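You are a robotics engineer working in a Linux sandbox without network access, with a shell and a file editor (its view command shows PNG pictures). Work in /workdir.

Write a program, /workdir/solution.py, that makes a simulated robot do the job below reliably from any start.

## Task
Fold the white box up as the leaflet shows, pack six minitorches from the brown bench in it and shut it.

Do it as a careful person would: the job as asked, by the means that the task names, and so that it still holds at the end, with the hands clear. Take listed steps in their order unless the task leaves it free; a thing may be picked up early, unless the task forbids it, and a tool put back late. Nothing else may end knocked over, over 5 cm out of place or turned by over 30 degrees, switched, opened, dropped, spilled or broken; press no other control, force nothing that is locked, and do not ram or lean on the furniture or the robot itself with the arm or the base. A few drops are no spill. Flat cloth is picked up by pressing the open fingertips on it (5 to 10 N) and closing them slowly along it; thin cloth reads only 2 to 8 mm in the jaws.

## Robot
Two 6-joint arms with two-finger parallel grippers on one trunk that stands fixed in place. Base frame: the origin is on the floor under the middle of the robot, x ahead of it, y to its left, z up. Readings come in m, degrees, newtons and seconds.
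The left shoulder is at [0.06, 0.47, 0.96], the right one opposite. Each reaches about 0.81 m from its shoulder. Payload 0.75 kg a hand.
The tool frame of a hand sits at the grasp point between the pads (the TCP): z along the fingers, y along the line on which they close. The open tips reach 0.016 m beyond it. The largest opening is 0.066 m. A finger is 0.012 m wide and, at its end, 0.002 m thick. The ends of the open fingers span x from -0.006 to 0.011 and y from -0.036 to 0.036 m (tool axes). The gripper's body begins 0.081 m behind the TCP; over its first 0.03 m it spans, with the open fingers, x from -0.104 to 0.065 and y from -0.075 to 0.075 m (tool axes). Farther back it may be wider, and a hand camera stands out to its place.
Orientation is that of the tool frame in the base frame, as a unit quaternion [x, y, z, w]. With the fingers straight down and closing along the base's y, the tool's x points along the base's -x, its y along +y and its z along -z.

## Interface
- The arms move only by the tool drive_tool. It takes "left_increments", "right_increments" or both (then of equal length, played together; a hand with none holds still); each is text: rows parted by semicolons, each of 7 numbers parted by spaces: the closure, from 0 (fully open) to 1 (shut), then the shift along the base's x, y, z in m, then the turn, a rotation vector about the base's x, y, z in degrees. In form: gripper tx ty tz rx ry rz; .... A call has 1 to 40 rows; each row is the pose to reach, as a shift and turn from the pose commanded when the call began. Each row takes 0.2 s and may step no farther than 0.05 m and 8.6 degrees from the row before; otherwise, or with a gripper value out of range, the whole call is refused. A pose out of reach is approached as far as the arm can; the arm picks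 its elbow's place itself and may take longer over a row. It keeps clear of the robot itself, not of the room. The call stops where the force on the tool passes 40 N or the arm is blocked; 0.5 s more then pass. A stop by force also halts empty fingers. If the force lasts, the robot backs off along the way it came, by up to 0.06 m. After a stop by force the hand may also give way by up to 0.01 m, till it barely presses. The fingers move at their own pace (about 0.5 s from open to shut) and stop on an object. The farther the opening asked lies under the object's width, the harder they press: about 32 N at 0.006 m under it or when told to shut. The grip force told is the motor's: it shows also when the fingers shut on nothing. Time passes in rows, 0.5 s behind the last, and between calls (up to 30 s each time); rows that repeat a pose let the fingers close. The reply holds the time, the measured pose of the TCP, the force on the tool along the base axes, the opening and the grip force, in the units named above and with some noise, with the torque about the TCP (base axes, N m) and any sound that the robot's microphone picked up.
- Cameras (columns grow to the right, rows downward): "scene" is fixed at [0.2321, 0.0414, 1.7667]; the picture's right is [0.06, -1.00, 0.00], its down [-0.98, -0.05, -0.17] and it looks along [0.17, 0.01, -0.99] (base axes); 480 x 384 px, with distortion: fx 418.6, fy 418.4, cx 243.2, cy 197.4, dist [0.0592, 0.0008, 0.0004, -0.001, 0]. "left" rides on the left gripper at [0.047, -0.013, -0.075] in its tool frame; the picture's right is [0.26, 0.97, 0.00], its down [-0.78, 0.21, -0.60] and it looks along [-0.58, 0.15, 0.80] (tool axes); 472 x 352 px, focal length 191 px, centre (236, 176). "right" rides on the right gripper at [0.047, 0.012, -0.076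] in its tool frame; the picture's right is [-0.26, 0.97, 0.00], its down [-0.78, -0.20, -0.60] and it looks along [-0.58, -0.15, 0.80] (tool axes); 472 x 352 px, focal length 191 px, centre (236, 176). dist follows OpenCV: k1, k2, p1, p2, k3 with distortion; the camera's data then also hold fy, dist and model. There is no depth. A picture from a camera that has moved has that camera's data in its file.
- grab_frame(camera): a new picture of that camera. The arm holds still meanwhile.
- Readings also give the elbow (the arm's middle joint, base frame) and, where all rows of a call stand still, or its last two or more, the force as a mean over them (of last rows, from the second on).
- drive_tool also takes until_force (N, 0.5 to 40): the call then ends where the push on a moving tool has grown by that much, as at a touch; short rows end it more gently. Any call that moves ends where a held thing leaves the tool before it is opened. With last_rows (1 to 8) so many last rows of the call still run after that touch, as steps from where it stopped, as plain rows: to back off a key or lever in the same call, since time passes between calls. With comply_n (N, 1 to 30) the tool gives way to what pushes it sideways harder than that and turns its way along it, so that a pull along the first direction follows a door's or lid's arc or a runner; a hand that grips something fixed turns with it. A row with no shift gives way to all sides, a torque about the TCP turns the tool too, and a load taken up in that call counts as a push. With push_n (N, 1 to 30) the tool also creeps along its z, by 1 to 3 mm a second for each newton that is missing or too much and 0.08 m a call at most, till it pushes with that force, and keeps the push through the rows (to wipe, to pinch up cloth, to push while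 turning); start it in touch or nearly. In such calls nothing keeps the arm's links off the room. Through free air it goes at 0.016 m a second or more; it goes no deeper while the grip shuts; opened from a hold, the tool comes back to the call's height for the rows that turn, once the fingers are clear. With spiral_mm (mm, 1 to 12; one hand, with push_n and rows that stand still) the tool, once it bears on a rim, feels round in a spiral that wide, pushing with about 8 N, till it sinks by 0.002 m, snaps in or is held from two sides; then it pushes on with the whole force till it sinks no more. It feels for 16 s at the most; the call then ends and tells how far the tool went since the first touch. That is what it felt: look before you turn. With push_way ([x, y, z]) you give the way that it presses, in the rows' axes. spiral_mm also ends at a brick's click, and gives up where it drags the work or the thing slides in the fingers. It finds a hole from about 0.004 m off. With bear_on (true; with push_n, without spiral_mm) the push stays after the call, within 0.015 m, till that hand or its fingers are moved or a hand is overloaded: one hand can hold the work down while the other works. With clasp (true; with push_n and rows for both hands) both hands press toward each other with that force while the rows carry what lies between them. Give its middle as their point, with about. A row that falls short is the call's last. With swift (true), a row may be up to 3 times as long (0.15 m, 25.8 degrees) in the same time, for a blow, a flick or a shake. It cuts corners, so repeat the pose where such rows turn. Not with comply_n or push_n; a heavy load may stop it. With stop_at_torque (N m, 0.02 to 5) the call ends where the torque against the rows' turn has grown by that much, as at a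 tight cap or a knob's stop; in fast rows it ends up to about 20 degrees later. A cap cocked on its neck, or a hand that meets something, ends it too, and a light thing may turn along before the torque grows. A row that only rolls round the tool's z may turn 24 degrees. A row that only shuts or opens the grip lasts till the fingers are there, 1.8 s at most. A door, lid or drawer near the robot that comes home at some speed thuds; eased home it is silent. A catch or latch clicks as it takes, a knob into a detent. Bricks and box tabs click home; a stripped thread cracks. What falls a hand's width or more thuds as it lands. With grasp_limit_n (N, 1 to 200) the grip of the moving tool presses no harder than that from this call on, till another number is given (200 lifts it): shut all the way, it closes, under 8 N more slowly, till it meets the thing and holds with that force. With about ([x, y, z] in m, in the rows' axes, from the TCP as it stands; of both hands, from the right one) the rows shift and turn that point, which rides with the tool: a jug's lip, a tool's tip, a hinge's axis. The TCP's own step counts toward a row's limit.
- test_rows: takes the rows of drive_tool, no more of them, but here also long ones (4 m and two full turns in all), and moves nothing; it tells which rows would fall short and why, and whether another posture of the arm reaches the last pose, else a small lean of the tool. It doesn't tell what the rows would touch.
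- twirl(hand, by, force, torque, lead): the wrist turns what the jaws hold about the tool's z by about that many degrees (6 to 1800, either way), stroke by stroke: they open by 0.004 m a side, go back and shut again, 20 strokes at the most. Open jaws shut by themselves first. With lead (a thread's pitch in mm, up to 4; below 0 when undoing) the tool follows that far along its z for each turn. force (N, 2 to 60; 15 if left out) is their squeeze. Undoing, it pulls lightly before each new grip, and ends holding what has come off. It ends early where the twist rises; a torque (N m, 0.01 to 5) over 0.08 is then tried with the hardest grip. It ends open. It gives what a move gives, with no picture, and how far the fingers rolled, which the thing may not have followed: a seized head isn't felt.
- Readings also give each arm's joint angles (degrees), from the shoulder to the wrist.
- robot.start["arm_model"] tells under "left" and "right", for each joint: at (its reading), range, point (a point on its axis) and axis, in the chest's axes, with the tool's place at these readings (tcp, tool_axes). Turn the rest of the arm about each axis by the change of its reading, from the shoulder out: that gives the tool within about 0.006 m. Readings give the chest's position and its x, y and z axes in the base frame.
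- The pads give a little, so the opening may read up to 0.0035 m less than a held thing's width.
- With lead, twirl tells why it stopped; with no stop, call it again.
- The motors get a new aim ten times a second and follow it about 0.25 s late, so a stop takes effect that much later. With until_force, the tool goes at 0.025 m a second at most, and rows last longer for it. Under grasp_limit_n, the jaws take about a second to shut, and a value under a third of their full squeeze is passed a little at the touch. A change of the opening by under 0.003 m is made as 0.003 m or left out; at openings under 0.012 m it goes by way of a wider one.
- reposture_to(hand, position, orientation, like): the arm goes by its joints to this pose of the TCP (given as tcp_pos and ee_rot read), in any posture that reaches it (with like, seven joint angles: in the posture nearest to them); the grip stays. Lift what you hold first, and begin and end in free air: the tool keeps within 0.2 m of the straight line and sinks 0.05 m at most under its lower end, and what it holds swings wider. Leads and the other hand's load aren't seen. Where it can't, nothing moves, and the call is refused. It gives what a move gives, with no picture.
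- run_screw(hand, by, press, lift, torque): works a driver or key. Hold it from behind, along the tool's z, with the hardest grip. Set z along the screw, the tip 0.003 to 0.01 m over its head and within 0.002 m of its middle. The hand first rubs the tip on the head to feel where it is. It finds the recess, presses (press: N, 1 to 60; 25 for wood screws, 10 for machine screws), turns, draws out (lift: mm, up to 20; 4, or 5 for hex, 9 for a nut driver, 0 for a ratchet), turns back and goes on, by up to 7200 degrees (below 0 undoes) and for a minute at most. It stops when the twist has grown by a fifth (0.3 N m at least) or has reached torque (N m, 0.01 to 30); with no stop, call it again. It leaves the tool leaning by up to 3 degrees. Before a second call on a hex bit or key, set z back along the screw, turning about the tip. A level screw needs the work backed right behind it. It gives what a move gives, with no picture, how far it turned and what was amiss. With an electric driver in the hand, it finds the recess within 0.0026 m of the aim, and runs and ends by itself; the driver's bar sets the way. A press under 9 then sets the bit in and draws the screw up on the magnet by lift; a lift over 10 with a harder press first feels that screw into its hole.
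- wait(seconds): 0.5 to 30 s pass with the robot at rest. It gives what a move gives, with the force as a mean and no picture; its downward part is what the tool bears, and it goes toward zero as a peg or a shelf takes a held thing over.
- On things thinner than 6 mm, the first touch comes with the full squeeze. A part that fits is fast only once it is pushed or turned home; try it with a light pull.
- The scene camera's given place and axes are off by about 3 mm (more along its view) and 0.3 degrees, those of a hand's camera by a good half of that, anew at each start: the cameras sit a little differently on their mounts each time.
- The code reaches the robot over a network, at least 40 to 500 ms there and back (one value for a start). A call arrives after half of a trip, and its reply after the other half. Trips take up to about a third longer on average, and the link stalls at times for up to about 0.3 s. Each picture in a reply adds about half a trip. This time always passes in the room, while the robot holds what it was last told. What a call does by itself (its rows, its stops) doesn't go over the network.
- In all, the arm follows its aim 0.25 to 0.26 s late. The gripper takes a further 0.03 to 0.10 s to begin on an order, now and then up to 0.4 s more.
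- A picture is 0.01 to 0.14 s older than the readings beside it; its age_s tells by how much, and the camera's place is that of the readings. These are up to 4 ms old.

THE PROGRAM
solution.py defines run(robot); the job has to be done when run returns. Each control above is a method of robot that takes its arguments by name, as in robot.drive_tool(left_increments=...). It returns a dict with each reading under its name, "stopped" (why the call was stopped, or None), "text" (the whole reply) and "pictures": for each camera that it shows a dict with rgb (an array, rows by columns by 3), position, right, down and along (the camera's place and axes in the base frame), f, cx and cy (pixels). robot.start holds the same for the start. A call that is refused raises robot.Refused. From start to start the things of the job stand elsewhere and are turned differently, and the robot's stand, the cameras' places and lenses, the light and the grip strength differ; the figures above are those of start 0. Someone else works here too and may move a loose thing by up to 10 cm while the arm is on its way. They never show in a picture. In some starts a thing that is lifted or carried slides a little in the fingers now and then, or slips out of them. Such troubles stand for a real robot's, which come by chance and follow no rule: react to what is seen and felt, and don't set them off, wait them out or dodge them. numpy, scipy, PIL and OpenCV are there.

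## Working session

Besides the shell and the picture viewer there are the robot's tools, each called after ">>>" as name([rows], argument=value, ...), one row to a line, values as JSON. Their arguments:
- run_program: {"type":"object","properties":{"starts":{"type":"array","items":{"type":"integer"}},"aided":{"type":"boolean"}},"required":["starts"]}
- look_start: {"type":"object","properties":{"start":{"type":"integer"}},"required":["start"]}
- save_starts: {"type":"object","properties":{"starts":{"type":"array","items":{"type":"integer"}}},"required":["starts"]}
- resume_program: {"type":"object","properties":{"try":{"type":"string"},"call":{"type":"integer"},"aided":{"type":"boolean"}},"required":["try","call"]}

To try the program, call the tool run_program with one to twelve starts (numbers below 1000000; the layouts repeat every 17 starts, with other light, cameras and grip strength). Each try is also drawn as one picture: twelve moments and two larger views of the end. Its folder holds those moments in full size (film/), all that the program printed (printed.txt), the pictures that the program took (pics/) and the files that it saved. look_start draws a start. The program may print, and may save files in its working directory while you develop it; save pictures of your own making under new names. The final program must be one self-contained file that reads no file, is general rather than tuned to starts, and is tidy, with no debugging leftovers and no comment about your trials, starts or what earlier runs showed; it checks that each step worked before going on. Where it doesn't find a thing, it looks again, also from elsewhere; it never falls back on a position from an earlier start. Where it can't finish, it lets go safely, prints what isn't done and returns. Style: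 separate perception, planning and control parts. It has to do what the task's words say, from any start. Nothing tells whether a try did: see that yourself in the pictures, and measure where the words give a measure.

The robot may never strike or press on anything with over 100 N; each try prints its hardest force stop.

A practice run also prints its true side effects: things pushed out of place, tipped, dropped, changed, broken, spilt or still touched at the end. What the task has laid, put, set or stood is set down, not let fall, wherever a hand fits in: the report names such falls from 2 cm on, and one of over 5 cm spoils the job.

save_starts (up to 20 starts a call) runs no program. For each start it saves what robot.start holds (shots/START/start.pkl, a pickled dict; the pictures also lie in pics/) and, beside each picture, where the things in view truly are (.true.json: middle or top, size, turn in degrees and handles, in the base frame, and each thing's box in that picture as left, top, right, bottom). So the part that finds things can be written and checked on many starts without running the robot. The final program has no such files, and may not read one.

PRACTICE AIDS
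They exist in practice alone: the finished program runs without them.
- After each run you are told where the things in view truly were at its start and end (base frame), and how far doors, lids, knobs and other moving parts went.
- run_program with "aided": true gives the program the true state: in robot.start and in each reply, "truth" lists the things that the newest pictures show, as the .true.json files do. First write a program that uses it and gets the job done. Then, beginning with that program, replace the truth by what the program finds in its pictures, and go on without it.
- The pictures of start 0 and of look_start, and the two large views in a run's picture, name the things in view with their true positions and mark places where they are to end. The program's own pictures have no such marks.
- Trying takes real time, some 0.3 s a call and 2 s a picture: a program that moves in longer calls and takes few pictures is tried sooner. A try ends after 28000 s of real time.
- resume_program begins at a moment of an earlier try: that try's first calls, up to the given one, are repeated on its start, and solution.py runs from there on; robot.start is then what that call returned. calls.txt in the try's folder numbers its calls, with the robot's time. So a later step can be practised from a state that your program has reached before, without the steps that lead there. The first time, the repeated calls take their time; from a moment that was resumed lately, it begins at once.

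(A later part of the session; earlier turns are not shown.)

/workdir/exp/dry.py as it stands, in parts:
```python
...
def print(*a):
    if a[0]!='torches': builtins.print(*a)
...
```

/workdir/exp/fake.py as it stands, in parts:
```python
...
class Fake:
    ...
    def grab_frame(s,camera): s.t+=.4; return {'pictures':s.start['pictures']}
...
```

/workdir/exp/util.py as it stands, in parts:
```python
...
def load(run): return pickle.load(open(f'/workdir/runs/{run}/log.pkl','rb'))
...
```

```bash
cd /workdir && python3 - <<'E'
import cv2,numpy as np
d='runs/083_start141/pics/'
ns=[295,307,311,323,339,344,355,368,385,399,403,416,431,435,447,449]
ims=[]
for n in ns:
    im=cv2.imread(d+'%03d_left.png'%n)[:300,36:436].copy()
    cv2.putText(im,str(n),(5,20),0,0.7,(0,255,255),2); ims.append(im)
cv2.imwrite('v/a.png',np.vstack([np.hstack(ims[k:k+4]) for k in range(0,16,4)]))
E
sed -n 290,452p runs/083_start141/calls.txt | cut -c1-170
```

```text
290 760.5 s drive_tool
291 763.5 s drive_tool
292 765.1 s drive_tool
293 770.3 s drive_tool
294 774.4 s drive_tool
295 774.5 s grab_frame
296 779.0 s drive_tool
297 779.1 s grab_frame
298 785.7 s drive_tool
299 785.8 s grab_frame
300 786.9 s drive_tool
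301 787.8 s drive_tool
302 788.6 s drive_tool
303 791.8 s drive_tool
304 793.8 s drive_tool
305 796.4 s drive_tool
306 796.5 s grab_frame
307 801.0 s drive_tool
308 801.1 s grab_frame
309 807.6 s drive_tool
310 807.7 s grab_frame
311 808.8 s drive_tool
312 809.7 s drive_tool
313 810.5 s drive_tool
314 813.3 s drive_tool
315 817.1 s drive_tool
316 817.3 s grab_frame
317 818.4 s drive_tool
318 819.2 s drive_tool
319 820.0 s drive_tool
320 823.2 s drive_tool
321 824.8 s drive_tool
322 827.0 s drive_tool
323 827.2 s grab_frame
324 831.7 s drive_tool
325 831.8 s grab_frame
326 836.4 s drive_tool
327 836.5 s grab_frame
328 837.6 s drive_tool
329 838.4 s drive_tool
330 839.2 s drive_tool
331 842.1 s drive_tool
332 846.1 s drive_tool
333 846.2 s grab_frame
334 847.3 s drive_tool
335 848.1 s drive_tool
336 851.3 s drive_tool
337 852.9 s drive_tool
338 859.6 s drive_tool
339 863.7 s drive_tool
340 863.8 s grab_frame
341 868.3 s drive_tool
342 868.4 s grab_frame
343 881.2 s drive_tool
344 881.3 s grab_frame
345 882.4 s drive_tool
346 885.2 s drive_tool
347 888.0 s drive_tool
348 888.8 s drive_tool
349 889.6 s drive_tool
350 892.4 s drive_tool
351 894.0 s drive_tool
352 900.3 s drive_tool
353 904.3 s drive_tool
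354 904.6 s grab_frame
355 909.0 s drive_tool
356 909.1 s grab_frame
357 915.9 s drive_tool
358 916.0 s grab_frame
359 917.1 s drive_tool
360 917.9 s drive_tool
361 918.7 s drive_tool
362 921.3 s drive_tool
363 923.9 s drive_tool
364 924.0 s grab_frame
365 925.2 s drive_tool
366 926.0 s drive_tool
367 926.8 s drive_tool
368 930.0 s drive_tool
369 931.8 s drive_tool
370 938.1 s drive_tool
371 938.4 s grab_frame
372 942.8 s drive_tool
373 942.9 s grab_frame
374 954.2 s drive_tool
375 954.3 s grab_frame
376 955.4 s drive_tool
377 958.0 s drive_tool
378 961.4 s drive_tool
379 962.2 s drive_tool
380 963.1 s drive_tool
381 964.0 s drive_tool
382 966.8 s drive_tool
383 968.4 s drive_tool
384 974.9 s drive_tool
385 979.1 s drive_tool
386 979.2 s grab_frame
387 983.7 s drive_tool
388 983.8 s grab_frame
389 990.3 s drive_tool
390 990.4 s grab_frame
391 991.5 s drive_tool
392 992.3 s drive_tool
393 993.1 s drive_tool
394 995.8 s drive_tool
395 998.8 s drive_tool
396 998.9 s grab_frame
397 1000.1 s drive_tool
398 1000.9 s drive_tool
399 1004.1 s drive_tool
400 1005.7 s drive_tool
401 1008.0 s drive_tool
402 1008.1 s grab_frame
403 1010.3 s drive_tool
404 1010.5 s grab_frame
405 1012.2 s drive_tool
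406 1012.4 s grab_frame
407 1020.2 s drive_tool
408 1024.7 s drive_tool
409 1024.8 s grab_frame
410 1028.1 s drive_tool
411 1036.3 s drive_tool
412 1038.8 s drive_tool
413 1040.6 s drive_tool
414 1044.8 s drive_tool
415 1046.4 s drive_tool
416 1048.0 s drive_tool
417 1049.8 s drive_tool
418 1052.3 s drive_tool
419 1055.5 s drive_tool
420 1057.3 s drive_tool
421 1061.5 s drive_tool
422 1066.5 s drive_tool
423 1073.3 s drive_tool
424 1073.4 s grab_frame
425 1079.2 s drive_tool
426 1083.6 s drive_tool
427 1083.7 s grab_frame
428 1088.5 s drive_tool
429 1091.8 s drive_tool
430 1091.9 s grab_frame
431 1095.5 s drive_tool
```

View /workdir/v/a.png

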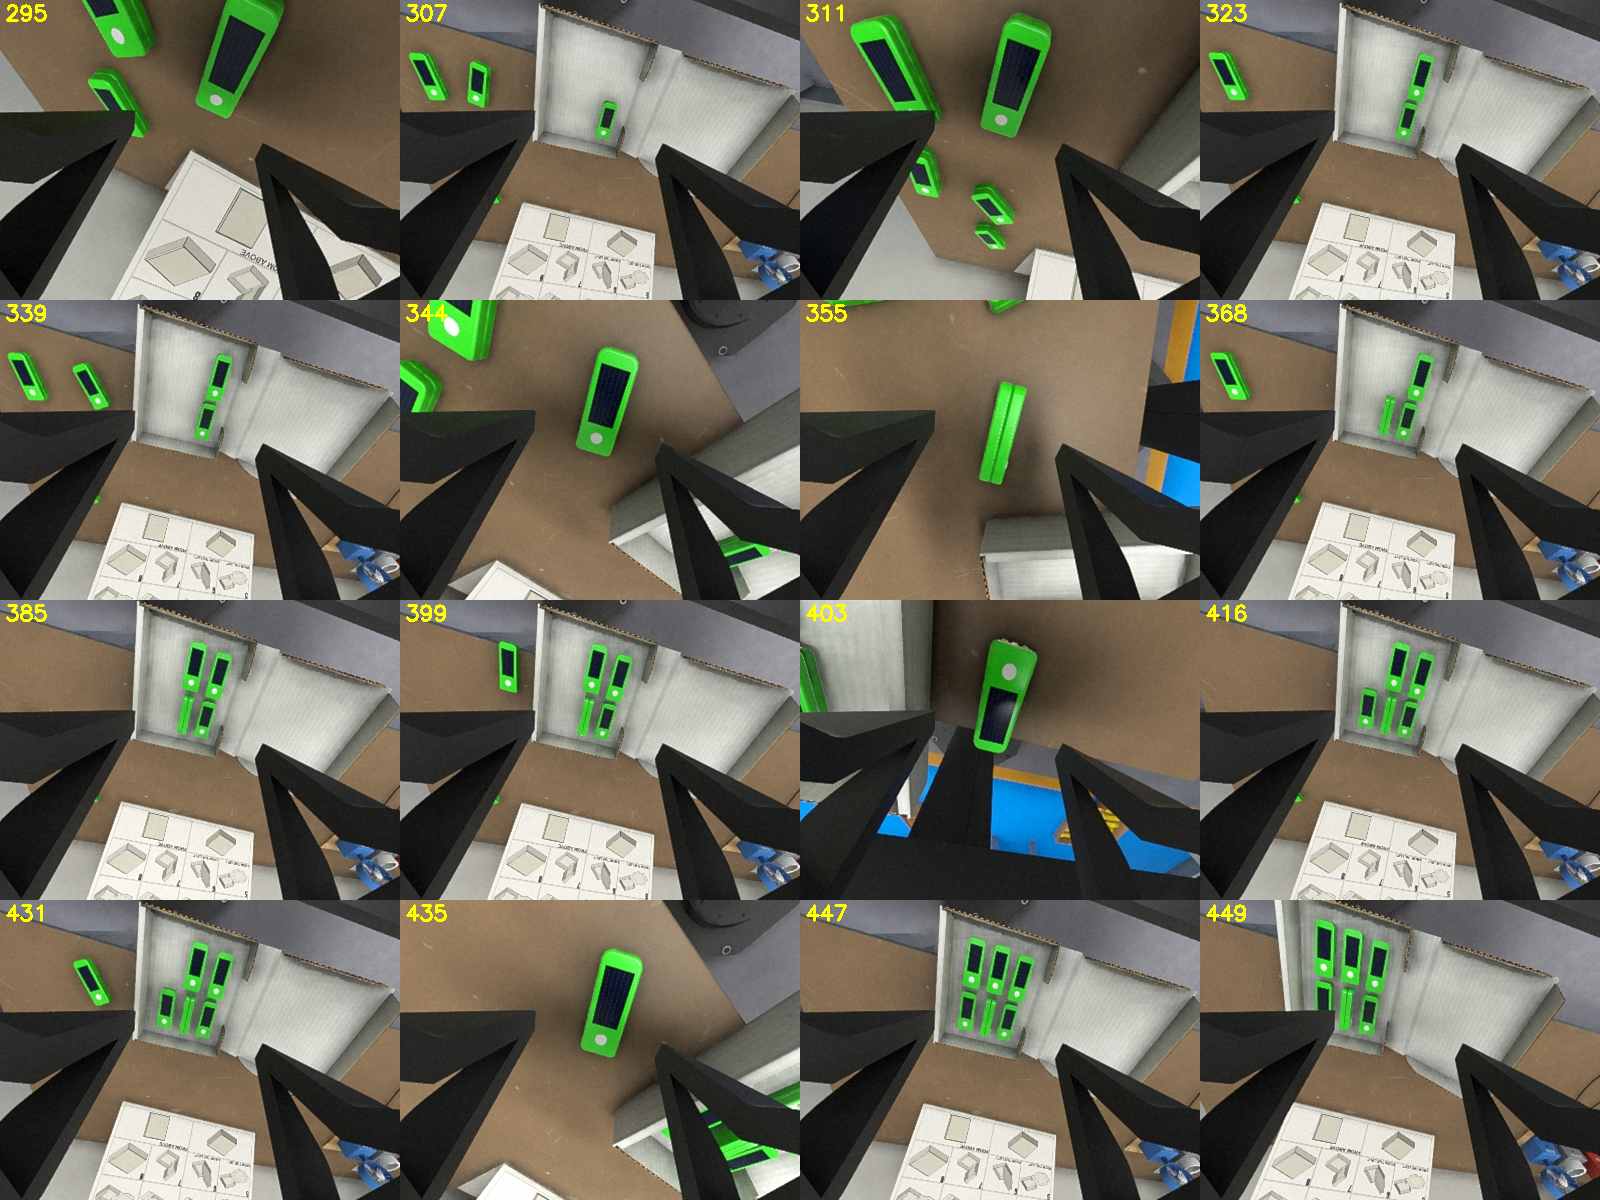

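```bash
cd /workdir && python3 - <<'E'
import cv2,numpy as np
d='runs/083_start141/pics/'
ims=[]
for n in ['342_scene','344_left','351_left','353_scene','355_left','361_left']:
    im=cv2.imread(d+n+'.png'); im=cv2.resize(im,(480,384))
    cv2.putText(im,n,(5,20),0,0.7,(0,255,255),2); ims.append(im)
cv2.imwrite('v/a.png',np.vstack([np.hstack(ims[k:k+3]) for k in range(0,6,3)]))
E
grep -n "^def \|^class \|    def " solution.py | sed -n '/pack\|torch/p'; for n in 344 351 355 361; do python3 -c "
import json;j=json.load(open('runs/083_start141/pics/${n}_left.json'));print($n,j.get('position'))"; done
```

```text
599:def find_torches(view, camera):
1176:def torch_grip(torch, tilt, flip, lean, height=0.0, **how):
1182:def torch_grips(belief, side, torch, points, gap):
1196:def plan_transfer(belief, side, torch, targets, points):
1211:def torch_points(torches):
2015:    def is_inside(self, torch):
2018:    def is_as_laid(self, torch):
2021:    def torches_in(self, view):
2026:    def loose_torches(self, count):
2036:    def packed_torches(self):
2042:    def pick(self, side, torch, hold, lean):
2070:    def transfer(self, side, torch, plan):
2099:    def move(self, torch, targets, points):
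2109:    def points_without(self, torch, torches):
2114:    def in_the_way(torches):
2142:    def pack_one(self, torch, packed, loose):
2153:    def is_packed(self):
2156:    def pack(self):
344 [0.3275, -0.0742, 0.8978]
351 [0.2413, 0.1154, 1.1282]
355 [0.4035, -0.0795, 0.9091]
361 [0.3519, 0.1105, 0.9155]
```

View /workdir/v/a.png

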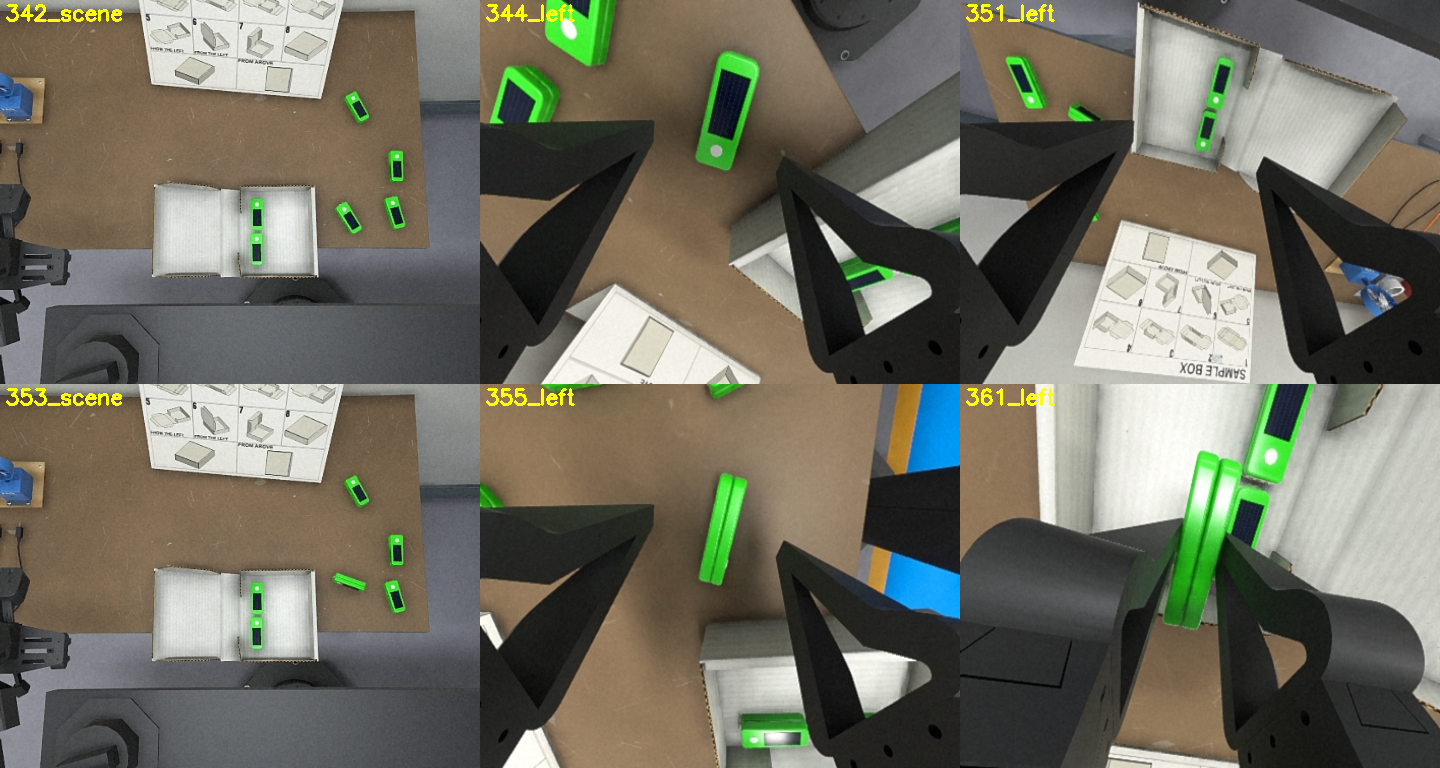

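```bash
cd /workdir && sed -n 2005,2200p solution.py
```

```text
        self.bend("flap", flap_grip, combinations((0,), (0, 10, 20), FLIPS), lambda option: option[1] / 40, 125)


class Packing(Skills):
    """Moves the torches: out of the way of the folding, and into the box."""

    def __init__(self, rig):
        super().__init__(rig)
        self.laid = []  # where torches have been laid, in the box's frame

    def is_inside(self, torch):
        return (np.abs(carry(inverse(self.box()), torch[:3, 3])[:2]) < [0.1, 0.083]).all()

    def is_as_laid(self, torch):
        return any(is_near(torch, self.box() @ spot, 0.011, 14) for spot in self.laid)

    def torches_in(self, view):
        """The torches on this bench that a picture shows, each with whether it shows whole."""
        found = find_torches(view, self.belief.camera(view))
        return [(T, whole) for T, whole in found if np.linalg.norm(T[:2, 3] - [0.4, 0]) < 0.5]

    def loose_torches(self, count):
        """The torches outside the box, from one lookout after another till so many show whole."""
        best = []
        for lookout in TORCH_LOOKOUTS:
            found = [(T, whole) for T, whole in self.torches_in(self.view_from(*lookout)) if not self.is_inside(T)]
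            best = max(best, found, key=lambda found: sum(1 + whole for _, whole in found))
            if sum(whole for _, whole in best) >= count:
                break
        return [T for T, _ in best]

    def packed_torches(self):
        view = self.view_from(*OVER_BOX)
        if not self.belief.follow(view):
            self.survey()
        return [pose([0, 0, CARD]) @ T for T, _ in self.torches_in(view) if self.is_inside(T)]

    def pick(self, side, torch, hold, lean):
        """Look at a torch from near by and grip it; gives where it lay, or None with the hand empty and clear."""
        rig = self.rig
        hover = torch_grip(torch, *hold, lean, HOVER, gap=66)
        self.fly(side, hover)
        near = [(T, whole) for T, whole in self.torches_in(rig.picture(side)) if is_near(T, torch, 0.025, 20)]
        if not near:
            return None
        best, _ = max(near, key=lambda found: found[1])
        seen = lying(*best[:2, 3], heading(best), torch[2, 3])
        torch = min((seen, seen @ HALF_TURN), key=lambda T: angle_between(T, torch))
        at = functools.partial(torch_grip, torch, *hold, lean)
        rig.go(side, at(24, gap=44))
        rig.settle(side, within=1.5 * MM)
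        rig.go(side, at(step=10), at(gap=0, dwell=1), grasp_limit_n=200)
        if 0.014 < rig.arms[side].gap < 0.034:
            return torch
        rig.go(side, at(gap=44), hover)
        return None

    def lay(self, side, target, hold, lean):
        """Set the held torch down, open a little and rise."""
        rig, gap = self.rig, self.rig.arms[side].gap / MM + 9
        at = functools.partial(torch_grip, target, *hold, lean)
        rig.settle(side, within=1.5 * MM)
        rig.go(side, at(8, step=15), at(-1, step=4, dwell=1), at(-1, gap=gap, dwell=2))
        rig.go(side, at(HOVER + 15, step=15))

    def transfer(self, side, torch, plan):
        """Take up a torch and lay it on its target; after a mishap on the way, it is put back."""
        rig, (hold, lean, target, last_lean), box = self.rig, plan, self.box()
        torch = self.pick(side, torch, hold, lean)
        if torch is None:
            return
        self.laid = [T for T in self.laid if not is_near(box @ T, torch, 0.02, 90)]
        over_wall = self.is_inside(target) != self.is_inside(torch)
        height = 64 if over_wall else 27
        try:
            rig.go(side, torch_grip(torch, *hold, lean, height, step=15),
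                   torch_grip(target, *hold, last_lean, height, step=25), unbroken=True)
            if rig.arms[side].gap < 0.012:
                print("A torch has slipped out of the %s hand." % side)
                rig.go(side, drawn_back(Station(rig.tool(side)), 60))
                return
            if over_wall:
                self.sight(side)
                target = self.box() @ inverse(box) @ target
            rig.go(side, torch_grip(target, *hold, last_lean, height))
        except rig.troubles:
            if rig.arms[side].gap > 0.012:
                rig.go(side, torch_grip(torch, *hold, lean, height, step=25))
                self.lay(side, torch, hold, lean)
            raise
        self.lay(side, target, hold, last_lean)
        if self.is_inside(target):
            self.laid.append(inverse(self.box()) @ target)

    def move(self, torch, targets, points):
        """Try to lay a torch on the best of some targets; gives False if neither hand has a way to."""
        for side in HANDS if any(map(self.is_inside, targets)) else HANDS[::-1]:
            plan = plan_transfer(self.belief, side, torch, targets, points)
            if plan:
                self.fly(other_hand(side), PARK[other_hand(side)])
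                self.transfer(side, torch, plan)
                return True
        return False

    def points_without(self, torch, torches):
        """Points on the box and on the other torches."""
        return np.vstack([rim_points(self.belief.frames()), torch_points([T for T in torches if T is not torch])])

    @staticmethod
    def in_the_way(torches):
        """The torches that lie where the box is folded."""
        corners = [carry(T, TORCH.corners).T for T in torches]
        return [T for T, (x, y, _) in zip(torches, corners) if ((x < 0.5) & (y > ROLL_PLACE[1, 3] - 0.126)).any()]

    def has_room(self):
        return not self.in_the_way(self.loose_torches(TORCHES))

    def make_room(self):
        """Lay the torches that are in the way on the nearest free spots."""
        for _ in range(TORCHES + TRIES):
            torches = self.loose_torches(TORCHES)
            if not self.in_the_way(torches):
                return
            torch = self.in_the_way(torches)[0]
            points = self.points_without(torch, torches)
            spots = free_spots(np.arange(0.31, 0.58, 0.02), np.arange(-0.06, -0.21, -0.02), points)
            spots.sort(key=lambda T: apart(T, torch))
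            if not self.move(torch, spots[:24:2], points):
                raise Trouble("a torch lies in the way and cannot be put aside")
        raise Trouble("a torch still lies in the way")

    def next_place(self, others):
        """The hindmost free place in the box, else the one farthest from the other torches there."""
        places = [self.box() @ place for place in PLACES]
        free = [place for place in places if is_free(place, torch_points(others), [0.038, 0.017])]
        return free[0] if free else max(places, key=lambda place: min(apart(T, place) for T in others))

    def pack_one(self, torch, packed, loose):
        """Take a torch into the box or, if no one hand reaches both, to between the hands; False if there is no way."""
        place = self.next_place([T for T in packed if T is not torch])
        points = self.points_without(torch, packed + loose)
        if self.move(torch, [place], points):
            return True
        spots = free_spots((0.37, 0.33, 0.41, 0.3), (-0.02, -0.05, 0.0, -0.08), points)
        relays = (T for T in spots
                  if not is_near(T, torch, 0.02, 20) and plan_transfer(self.belief, "left", T, [place], points))
        return self.move(torch, list(itertools.islice(relays, 8)), points)

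    def is_packed(self):
        return len(self.packed_torches()) >= TORCHES

    def pack(self):
        """Fill the places from the back; a torch that lies askew in the box, or has fallen into it, is laid again."""
        laid_again = 0
        for _ in range(4 * TORCHES):
            self.bring_box(ROLL_PLACE)
            packed = self.packed_torches()
            askew = [T for T in packed if not self.is_as_laid(T) and laid_again < TORCHES]
            loose = self.loose_torches(TORCHES - len(packed)) if len(packed) < TORCHES else []
            for torch in askew + sorted(loose, key=lambda T: apart(T, self.box() @ PLACES[0])):
                if self.pack_one(torch, packed, loose):
                    laid_again += self.is_inside(torch)
                    break
            else:
                if len(packed) >= TORCHES:
                    return
                raise Trouble("%d torches are packed, and no other is seen within reach" % len(packed))
        raise Trouble("the torches do not all stay in the box")


class Shutting(Skills):
    """The last step of the leaflet."""

    SHUT = {"back": 88, "lid": 92}
    # How the lid may stand if it is not shut: sprung open, more or less, or caught just short of home.
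    OPEN = [{"back": 50, "lid": 45}, {"back": 52, "lid": 58}, {"back": 45, "lid": 25}, {"back": 31, "lid": 2}]
    AJAR = {"back": 86, "lid": 82}

    def __init__(self, rig):
        super().__init__(rig)
        self.is_home = False  # whether the lid has been pressed all the way down

    def slope(self):
        """By how many degrees the lid stands above level."""
        return 180 - self.belief.angle("back") - self.belief.angle("lid")

    def is_shut(self):
        return self.is_home and abs(self.belief.angle("back") - 90) < 8 and self.slope() < 4.5

    def hook_way(self, flip):
        """Stations that hook the right hand over the rolled wall."""
        at = functools.partial(horn, self.box(), flip)
        return [at(-60, 30, 40), at(-15, 8, 40), at(8, 6, 40, step=8), at(8, 0, 20, push=4 * DOWN, step=4, dwell=2)]

    def push_way(self, flip):
        """Stations by which the left hand stands the back wall up and brings the lid half down.
```

```bash
cd /workdir && for n in 342_scene 344_left 351_left 353_scene 355_left 361_left; do echo $n; cat runs/083_start141/pics/$n.json | tr -d '\n ' | cut -c1-400; echo; done; sed -n 280,312p runs/083_start141/calls.txt; head -5 runs/083_start141/calls.txt
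```

```text
342_scene
{"position":[0.2597,0.1959,1.775],"right":[-0.0032,-1.0,0.0],"down":[-0.9877,0.0032,-0.1561],"along":[0.1561,-0.0005,-0.9877],"f":435.1,"cx":243.2,"cy":197.4,"fy":434.9,"dist":[0.0592,0.0008,0.0004,-0.001,0],"model":"radial","age_s":0.091}

344_left
{"position":[0.3275,-0.0742,0.8978],"right":[-0.678,0.7248,-0.1218],"down":[0.5435,0.6061,0.5807],"along":[0.4948,0.3274,-0.805],"f":191.3,"cx":236.0,"cy":176.0,"age_s":0.093}

351_left
{"position":[0.2413,0.1154,1.1282],"right":[-0.22,0.9755,0.0024],"down":[0.7747,0.1733,0.6081],"along":[0.5928,0.1357,-0.7939],"f":191.3,"cx":236.0,"cy":176.0,"age_s":0.118}

353_scene
{"position":[0.2597,0.1959,1.775],"right":[-0.0032,-1.0,0.0],"down":[-0.9877,0.0032,-0.1561],"along":[0.1561,-0.0005,-0.9877],"f":435.1,"cx":243.2,"cy":197.4,"fy":434.9,"dist":[0.0592,0.0008,0.0004,-0.001,0],"model":"radial","age_s":0.109}

355_left
{"position":[0.4035,-0.0795,0.9091],"right":[-0.9872,0.1408,-0.0746],"down":[0.1059,0.9297,0.3527],"along":[0.119,0.3403,-0.9328],"f":191.3,"cx":236.0,"cy":176.0,"age_s":0.105}

361_left
{"position":[0.3519,0.1105,0.9155],"right":[-0.2151,0.9745,0.065],"down":[0.906,0.1743,0.3858],"along":[0.3647,0.1419,-0.9203],"f":191.3,"cx":236.0,"cy":176.0,"age_s":0.104}

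280 738.6 s drive_tool
281 738.7 s grab_frame
282 750.7 s drive_tool
283 750.8 s grab_frame
284 751.9 s drive_tool
285 752.7 s drive_tool
286 753.5 s drive_tool
287 756.5 s drive_tool
288 758.9 s drive_tool
289 759.7 s drive_tool
290 760.5 s drive_tool
291 763.5 s drive_tool
292 765.1 s drive_tool
293 770.3 s drive_tool
294 774.4 s drive_tool
295 774.5 s grab_frame
296 779.0 s drive_tool
297 779.1 s grab_frame
298 785.7 s drive_tool
299 785.8 s grab_frame
300 786.9 s drive_tool
301 787.8 s drive_tool
302 788.6 s drive_tool
303 791.8 s drive_tool
304 793.8 s drive_tool
305 796.4 s drive_tool
306 796.5 s grab_frame
307 801.0 s drive_tool
308 801.1 s grab_frame
309 807.6 s drive_tool
310 807.7 s grab_frame
311 808.8 s drive_tool
312 809.7 s drive_tool
1 2.0 s reposture_to
2 4.1 s reposture_to
3 4.2 s grab_frame
4 9.3 s drive_tool
5 9.6 s grab_frame
```

```bash
cd /workdir && cmp solution.py final.py && cp solution.py tested_solution.py && cat > solution.py <<'E'
def run(robot):
    print(robot.start["text"])
    robot.grab_frame(camera="left")
    robot.grab_frame(camera="scene")
E
```

```text
(no output)
```

>>> resume_program(try="083_start141", call=303)

```text
start 141: the program ran to its end; ended at 792 s after 2 calls; force stops 0; side effects: none; picture: runs/084_start141/film.png
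truly, at the start (base frame, m): white box middle [0.492, 0.245, 0.741], turned -20.0 degrees; minitorch middle [0.541, 0.003, 0.749], turned 2.0 degrees; white box inside top [0.493, 0.246, 0.743], turned -20.0 degrees; minitorch middle [0.641, -0.084, 0.749], turned 27.0 degrees; minitorch middle [0.382, -0.16, 0.749], turned 14.0 degrees; minitorch middle [0.535, -0.083, 0.749], turned 31.0 degrees; minitorch middle [0.493, -0.17, 0.749], turned -2.0 degrees; minitorch middle [0.373, -0.078, 0.749], turned -11.0 degrees; white box left front ear middle [0.336, 0.182, 0.741], turned to -0.0 degrees (shut 90.0, open 0.0); white box front wall middle [0.454, 0.141, 0.741], turned to -0.0 degrees (shut 90.0, open 0.0); white box wall top middle [0.445, 0.115, 0.741], turned to -0.0 degrees (shut 90.0, open 0.0); white box left side middle [0.374, 0.288, 0.741], turned to 0.0 degrees (shut 90.0, open 0.0); white box inner wall middle [0.436, 0.09, 0.741], turned to -0.0 degrees (shut 90.0, open 0.0); white box left back ear middle [0.412, 0.391, 0.741], turned to 0.0 degrees (shut 90.0, open 0.0); white box right front ear middle [0.572, 0.096, 0.741], turned to -0.0 degrees (shut 90.0, open 0.0); white box back wall middle [0.53, 0.349, 0.741], turned to -0.0 degrees (shut 90.0, open 0.0)
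truly, at the end (base frame, m): white box middle [0.337, 0.118, 0.741], turned 0.0 degrees; minitorch middle [0.378, 0.162, 0.752], turned 1.0 degrees; white box inside top [0.337, 0.12, 0.743], turned 0.0 degrees; minitorch middle [0.297, 0.164, 0.752], turned 1.0 degrees; minitorch middle [0.411, -0.046, 0.754], turned 54.0 degrees; minitorch middle [0.382, -0.16, 0.749], turned 14.0 degrees; minitorch middle [0.493, -0.17, 0.749], turned -2.0 degrees; minitorch middle [0.641, -0.084, 0.749], turned 27.0 degrees; white box front wall middle [0.337, 0.031, 0.766], turned to 89.4 degrees (shut 90.0, open 0.0); white box inner wall middle [0.337, 0.038, 0.766], turned to 92.7 degrees (shut 90.0, open 0.0); white box wall top middle [0.337, 0.035, 0.79], turned to 86.4 degrees (shut 90.0, open 0.0); white box right side middle [0.439, 0.119, 0.766], turned to 89.0 degrees (shut 90.0, open 0.0); white box left side middle [0.235, 0.118, 0.766], turned to 89.0 degrees (shut 90.0, open 0.0); white box right back ear middle [0.411, 0.201, 0.766], turned to 91.0 degrees (shut 90.0, open 0.0); white box back wall middle [0.336, 0.225, 0.754], turned to 31.3 degrees (shut 90.0, open 0.0); white box right lid wing middle [0.432, 0.308, 0.827], turned to 90.3 degrees (shut 90.0, open 0.0)
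truly, parts that move: white box left front ear turns from 90 (shut) to 0 (open) degrees: -0 at the start, -0.5 to 140.4 on the way, 89.6 at the end; white box front wall turns from 90 (shut) to 0 (open) degrees: -0 at the start, -2.1 to 91.6 on the way, 89.4 at the end; white box wall top turns from 90 (shut) to 0 (open) degrees: -0 at the start, -0.2 to 96.4 on the way, 86.4 at the end; white box left side turns from 90 (shut) to 0 (open) degrees: 0 at the start, 0 to 117 on the way, 89 at the end; white box inner wall turns from 90 (shut) to 0 (open) degrees: -0 at the start, -0 to 108.3 on the way, 92.7 at the end; white box left back ear turns from 90 (shut) to 0 (open) degrees: 0 at the start, 0 to 161 on the way, 83.9 at the end; white box right front ear turns from 90 (shut) to 0 (open) degrees: -0 at the start, -0.4 to 140.8 on the way, 89.6 at the end; white box back wall turns from 90 (shut) to 0 (open) degrees: -0 at the start, -0.5 to 34.4 on the way, 31.3 at the end
time_s: 791.8
left_tcp_pos: [0.3688, -0.0518, 0.7638]
left_ee_rot: [-0.241, 0.969, -0.058, 0.023]
left_wrist_force: [1.7, -3.4, 2.6]
left_mean force: [-0.85, 0.75, 3.26]
left_wrist_torque: [0.12, 0.06, 0.04]
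left_finger_gap: 0.0
left_grasp_force: 22.2
left_joint angles: [59.6, 62.4, 0.0, 43.9, -0.6, 66.5, 87.7]
left_elbow: [0.2091, 0.2171, 1.046]
right_tcp_pos: [0.2537, -0.5252, 1.0479]
right_ee_rot: [0.026, 0.999, -0.023, -0.009]
right_wrist_force: [2.8, 0.5, 1.0]
right_mean force: [2.68, 0.51, 0.63]
right_wrist_torque: [-0.04, -0.07, -0.07]
right_finger_gap: 0.0637
right_grasp_force: 0.0
right_joint angles: [-13.2, -29.7, 0.0, 120.2, -2.8, 90.0, -10.2]
right_elbow: [-0.0339, -0.4479, 1.2499]
left joints allow a turn about the tool's z of: [260.0, -80.0]
chest position: [-0.0, 0.0001, 0.96]
chest axes: [[1.0, 0.0, 0.0], [0.0, 1.0, 0.0], [0.0, 0.0, 1.0]]
```

```bash
cd /workdir && cp tested_solution.py solution.py && cmp solution.py runs/083_start136/solution.py && echo restored; ls -d runs/08*_start141*; ls -t runs | head -3
```

```text
restored
runs/083_start141
runs/084_start141
084_start141
083_start137
083_start140
```

```bash
cd /workdir && ls runs/084_start141/pics | tail; python3 - <<'E'
import cv2,numpy as np,glob
fs=sorted(glob.glob('runs/084_start141/pics/*.png'))[-2:]
print(fs)
ims=[cv2.resize(cv2.imread(f),(720,560)) for f in fs]
cv2.imwrite('v/a.png',np.hstack(ims))
E
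sed -n 1165,1215p solution.py; grep -n "^TORCH\b\|^TORCH =\|^HOVER\|^BENCH" solution.py
```

```text
354_left.json
354_left.png
355_scene.json
355_scene.png
['runs/084_start141/pics/354_left.png', 'runs/084_start141/pics/355_scene.png']
    """The leading fingertip is on the lid, the other one on the flap, down from its crease."""
    angles = {"back": 90, "lid": lid, "flap": flap}
    _, ahead, above = outside(angles, "lid", 278) - outside(angles, "flap", 298 + down)
    return near_edge(box, flip, lid, np.degrees(np.arctan2(above, ahead)), np.hypot(ahead, above), **how)


PLACES = [pose([x * MM, y * MM, CARD]) for y in (44, 3, -38) for x in (41, -41)]  # of the torches, in the box's frame
HALF_TURN = pose(R=turn(UP, 180))
HOVER = 55  # the height over a torch from which the hand looks at it


def torch_grip(torch, tilt, flip, lean, height=0.0, **how):
    """The station that has a lying torch between the pads, or that much above it."""
    R = hand_axes(90, lean, tilt, flip)
    return station(torch, (0, 0, 5.5 + 0.25 * abs(lean) + height), R, (low_corner(R), 0, 16), **how)


def torch_grips(belief, side, torch, points, gap):
    """For each way of holding a torch that lies so (tilt, flip), the best lean of the hand and what it is worth."""
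    best = {}
    for tilt, flip, lean in itertools.product((0, -15, 15, -30, 30, -38, 38, -44, 44), (1, -1), (0, -7, 7, -14, 14)):
        grip = torch_grip(torch, tilt, flip, lean)
        value = worth(belief, side, [grip, raised(grip, HOVER + 15)], points) - abs(tilt) / 50 - abs(lean) / 14
        if value > -np.inf:
            room = distance_to(hand_bodies(grip.T, gap * MM)[:2], points)
            value += min(room / (3 * MM) - 1, 0)
            if room > -3 * MM and value > best.get((tilt, flip), (-np.inf,))[0]:
                best[tilt, flip] = value, lean
    return best


def plan_transfer(belief, side, torch, targets, points):
    """The best way to lay a torch on one of the targets: (hold, lean at the start, target, lean there), or None."""
    takes, found = torch_grips(belief, side, torch, points, 44), []
    for target in [T @ turned for T in targets for turned in (np.eye(4), HALF_TURN) if takes]:
        for hold, (value, last_lean) in torch_grips(belief, side, target, points, 36).items():
            if hold not in takes:
                continue
            first_value, lean = takes[hold]
            start, end = torch_grip(torch, *hold, lean, HOVER).T, torch_grip(target, *hold, last_lean, HOVER).T
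            way = [Station(blend(start, end, share)) for share in np.linspace(0, 1, 7)]
            if room_along(belief, side, way) > 0.04:
                found.append((value + first_value - angle_between(start, end) / 200, (hold, lean, target, last_lean)))
    return max(found, key=lambda entry: entry[0])[1] if found else None


def torch_points(torches):
    return body_points([(TORCH, T) for T in torches], 8 * MM) if torches else np.zeros((0, 3))


def is_free(spot, points, margins):
21:BENCH = 0.74  # the height of the bench's top
353:TORCH = Solid(np.array([(sx * x, sy * y, z) for x, y, z in TORCH_CORNERS for sx in (1, -1) for sy in (1, -1)]) * MM)
1173:HOVER = 55  # the height over a torch from which the hand looks at it
```

View /workdir/v/a.png

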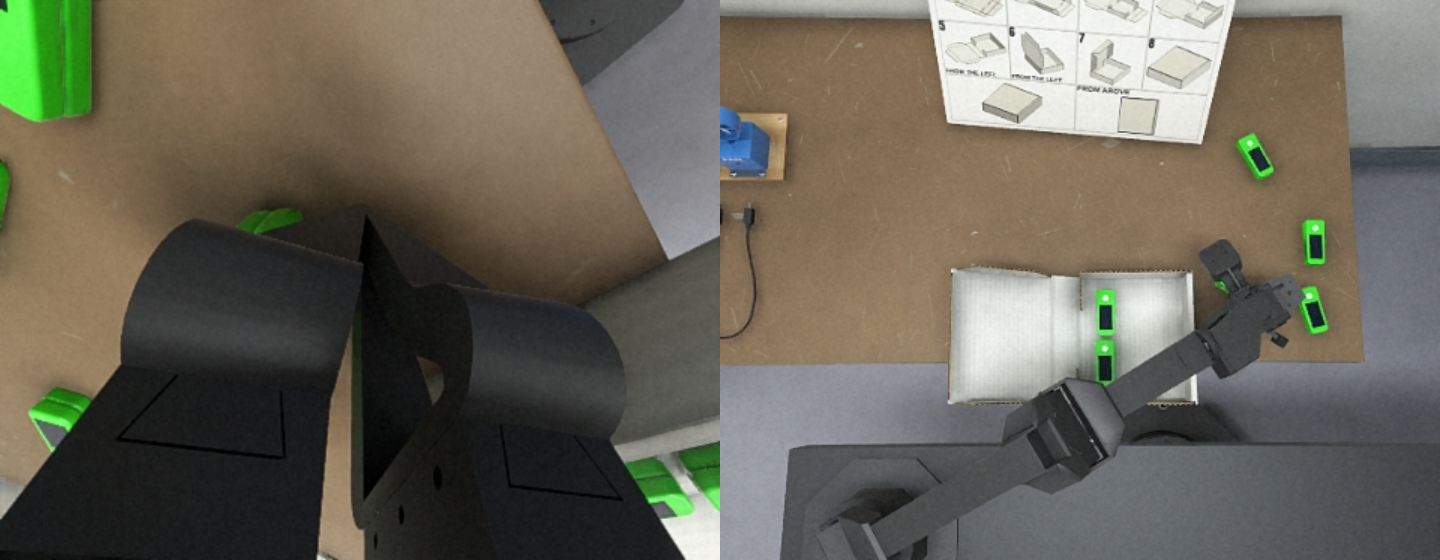

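```bash
cd /workdir && cat > solution.py <<'E'
def run(robot):
    print(robot.start["text"])
    robot.grab_frame(camera="left")
    robot.grab_frame(camera="scene")
E
```

```text
(no output)
```

>>> resume_program(try="083_start141", call=302)

```text
start 141: the program ran to its end; ended at 789 s after 2 calls; force stops 0; side effects: none; picture: runs/085_start141/film.png
truly, at the start (base frame, m): white box middle [0.492, 0.245, 0.741], turned -20.0 degrees; minitorch middle [0.541, 0.003, 0.749], turned 2.0 degrees; white box inside top [0.493, 0.246, 0.743], turned -20.0 degrees; minitorch middle [0.641, -0.084, 0.749], turned 27.0 degrees; minitorch middle [0.382, -0.16, 0.749], turned 14.0 degrees; minitorch middle [0.535, -0.083, 0.749], turned 31.0 degrees; minitorch middle [0.493, -0.17, 0.749], turned -2.0 degrees; minitorch middle [0.373, -0.078, 0.749], turned -11.0 degrees; white box left front ear middle [0.336, 0.182, 0.741], turned to -0.0 degrees (shut 90.0, open 0.0); white box front wall middle [0.454, 0.141, 0.741], turned to -0.0 degrees (shut 90.0, open 0.0); white box wall top middle [0.445, 0.115, 0.741], turned to -0.0 degrees (shut 90.0, open 0.0); white box left side middle [0.374, 0.288, 0.741], turned to 0.0 degrees (shut 90.0, open 0.0); white box inner wall middle [0.436, 0.09, 0.741], turned to -0.0 degrees (shut 90.0, open 0.0); white box left back ear middle [0.412, 0.391, 0.741], turned to 0.0 degrees (shut 90.0, open 0.0); white box right front ear middle [0.572, 0.096, 0.741], turned to -0.0 degrees (shut 90.0, open 0.0); white box back wall middle [0.53, 0.349, 0.741], turned to -0.0 degrees (shut 90.0, open 0.0)
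truly, at the end (base frame, m): white box middle [0.337, 0.118, 0.741], turned 0.0 degrees; minitorch middle [0.378, 0.162, 0.752], turned 1.0 degrees; white box inside top [0.337, 0.12, 0.743], turned 0.0 degrees; minitorch middle [0.297, 0.164, 0.752], turned 1.0 degrees; minitorch middle [0.421, -0.069, 0.749], turned 15.0 degrees; minitorch middle [0.382, -0.16, 0.749], turned 14.0 degrees; minitorch middle [0.493, -0.17, 0.749], turned -2.0 degrees; minitorch middle [0.641, -0.084, 0.749], turned 27.0 degrees; white box wall top middle [0.337, 0.035, 0.79], turned to 86.4 degrees (shut 90.0, open 0.0); white box front wall middle [0.337, 0.031, 0.766], turned to 89.4 degrees (shut 90.0, open 0.0); white box inner wall middle [0.337, 0.038, 0.766], turned to 92.7 degrees (shut 90.0, open 0.0); white box right side middle [0.439, 0.119, 0.766], turned to 89.0 degrees (shut 90.0, open 0.0); white box left side middle [0.235, 0.118, 0.766], turned to 89.0 degrees (shut 90.0, open 0.0); white box right back ear middle [0.411, 0.201, 0.766], turned to 91.0 degrees (shut 90.0, open 0.0); white box back wall middle [0.336, 0.225, 0.754], turned to 31.3 degrees (shut 90.0, open 0.0); white box right lid wing middle [0.432, 0.308, 0.827], turned to 90.3 degrees (shut 90.0, open 0.0)
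truly, parts that move: white box left front ear turns from 90 (shut) to 0 (open) degrees: -0 at the start, -0.5 to 140.4 on the way, 89.6 at the end; white box front wall turns from 90 (shut) to 0 (open) degrees: -0 at the start, -2.1 to 91.6 on the way, 89.4 at the end; white box wall top turns from 90 (shut) to 0 (open) degrees: -0 at the start, -0.2 to 96.4 on the way, 86.4 at the end; white box left side turns from 90 (shut) to 0 (open) degrees: 0 at the start, 0 to 117 on the way, 89 at the end; white box inner wall turns from 90 (shut) to 0 (open) degrees: -0 at the start, -0 to 108.3 on the way, 92.7 at the end; white box left back ear turns from 90 (shut) to 0 (open) degrees: 0 at the start, 0 to 161 on the way, 83.9 at the end; white box right front ear turns from 90 (shut) to 0 (open) degrees: -0 at the start, -0.4 to 140.8 on the way, 89.6 at the end; white box back wall turns from 90 (shut) to 0 (open) degrees: -0 at the start, -0.5 to 34.4 on the way, 31.3 at the end
time_s: 788.6
left_tcp_pos: [0.3704, -0.052, 0.7904]
left_ee_rot: [-0.242, 0.968, -0.06, 0.025]
left_wrist_force: [8.3, -13.6, -3.9]
left_wrist_torque: [0.06, 0.14, -0.01]
left_finger_gap: 0.0443
left_grasp_force: 0.1
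left_joint angles: [59.5, 60.1, 0.0, 43.4, -0.8, 69.1, 87.7]
left_elbow: [0.2072, 0.2199, 1.058]
right_tcp_pos: [0.2539, -0.525, 1.0478]
right_ee_rot: [0.026, 0.999, -0.022, -0.009]
right_wrist_force: [1.8, 0.6, 0.0]
right_wrist_torque: [-0.06, -0.04, -0.07]
right_finger_gap: 0.0637
right_grasp_force: 0.1
right_joint angles: [-13.1, -29.7, 0.0, 120.2, -2.8, 90.0, -10.2]
right_elbow: [-0.0339, -0.4481, 1.2501]
left joints allow a turn about the tool's z of: [260.0, -80.0]
chest position: [-0.0, 0.0001, 0.96]
chest axes: [[1.0, 0.0, 0.0], [0.0, 1.0, 0.0], [0.0, 0.0, 1.0]]
```

```bash
cd /workdir && cp tested_solution.py solution.py && cmp solution.py runs/083_start136/solution.py && echo restored; python3 - <<'E'
import cv2,numpy as np,glob
fs=sorted(glob.glob('runs/085_start141/pics/*.png'))[-2:]
print(fs)
ims=[cv2.resize(cv2.imread(f),(720,560)) for f in fs]
cv2.imwrite('v/a.png',np.hstack(ims))
E
sed -n 345,356p solution.py
```

```text
restored
['runs/085_start141/pics/352_left.png', 'runs/085_start141/pics/353_scene.png']
    """Where each panel of the flat blank is carried by the given crease angles (degrees)."""
    frames = {"floor": base}
    for name in CREASES:
        frames[name] = frames[PANELS[name].parent] @ PANELS[name].fold(angles.get(name, 0.0))
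    return frames


TORCH_CORNERS = ((37, 11, 3), (33, 15, 3), (37, 11, 16), (33, 15, 16), (33, 11, 0), (33, 11, 19))
TORCH = Solid(np.array([(sx * x, sy * y, z) for x, y, z in TORCH_CORNERS for sx in (1, -1) for sy in (1, -1)]) * MM)


def lying(x, y, yaw, level=BENCH):
```

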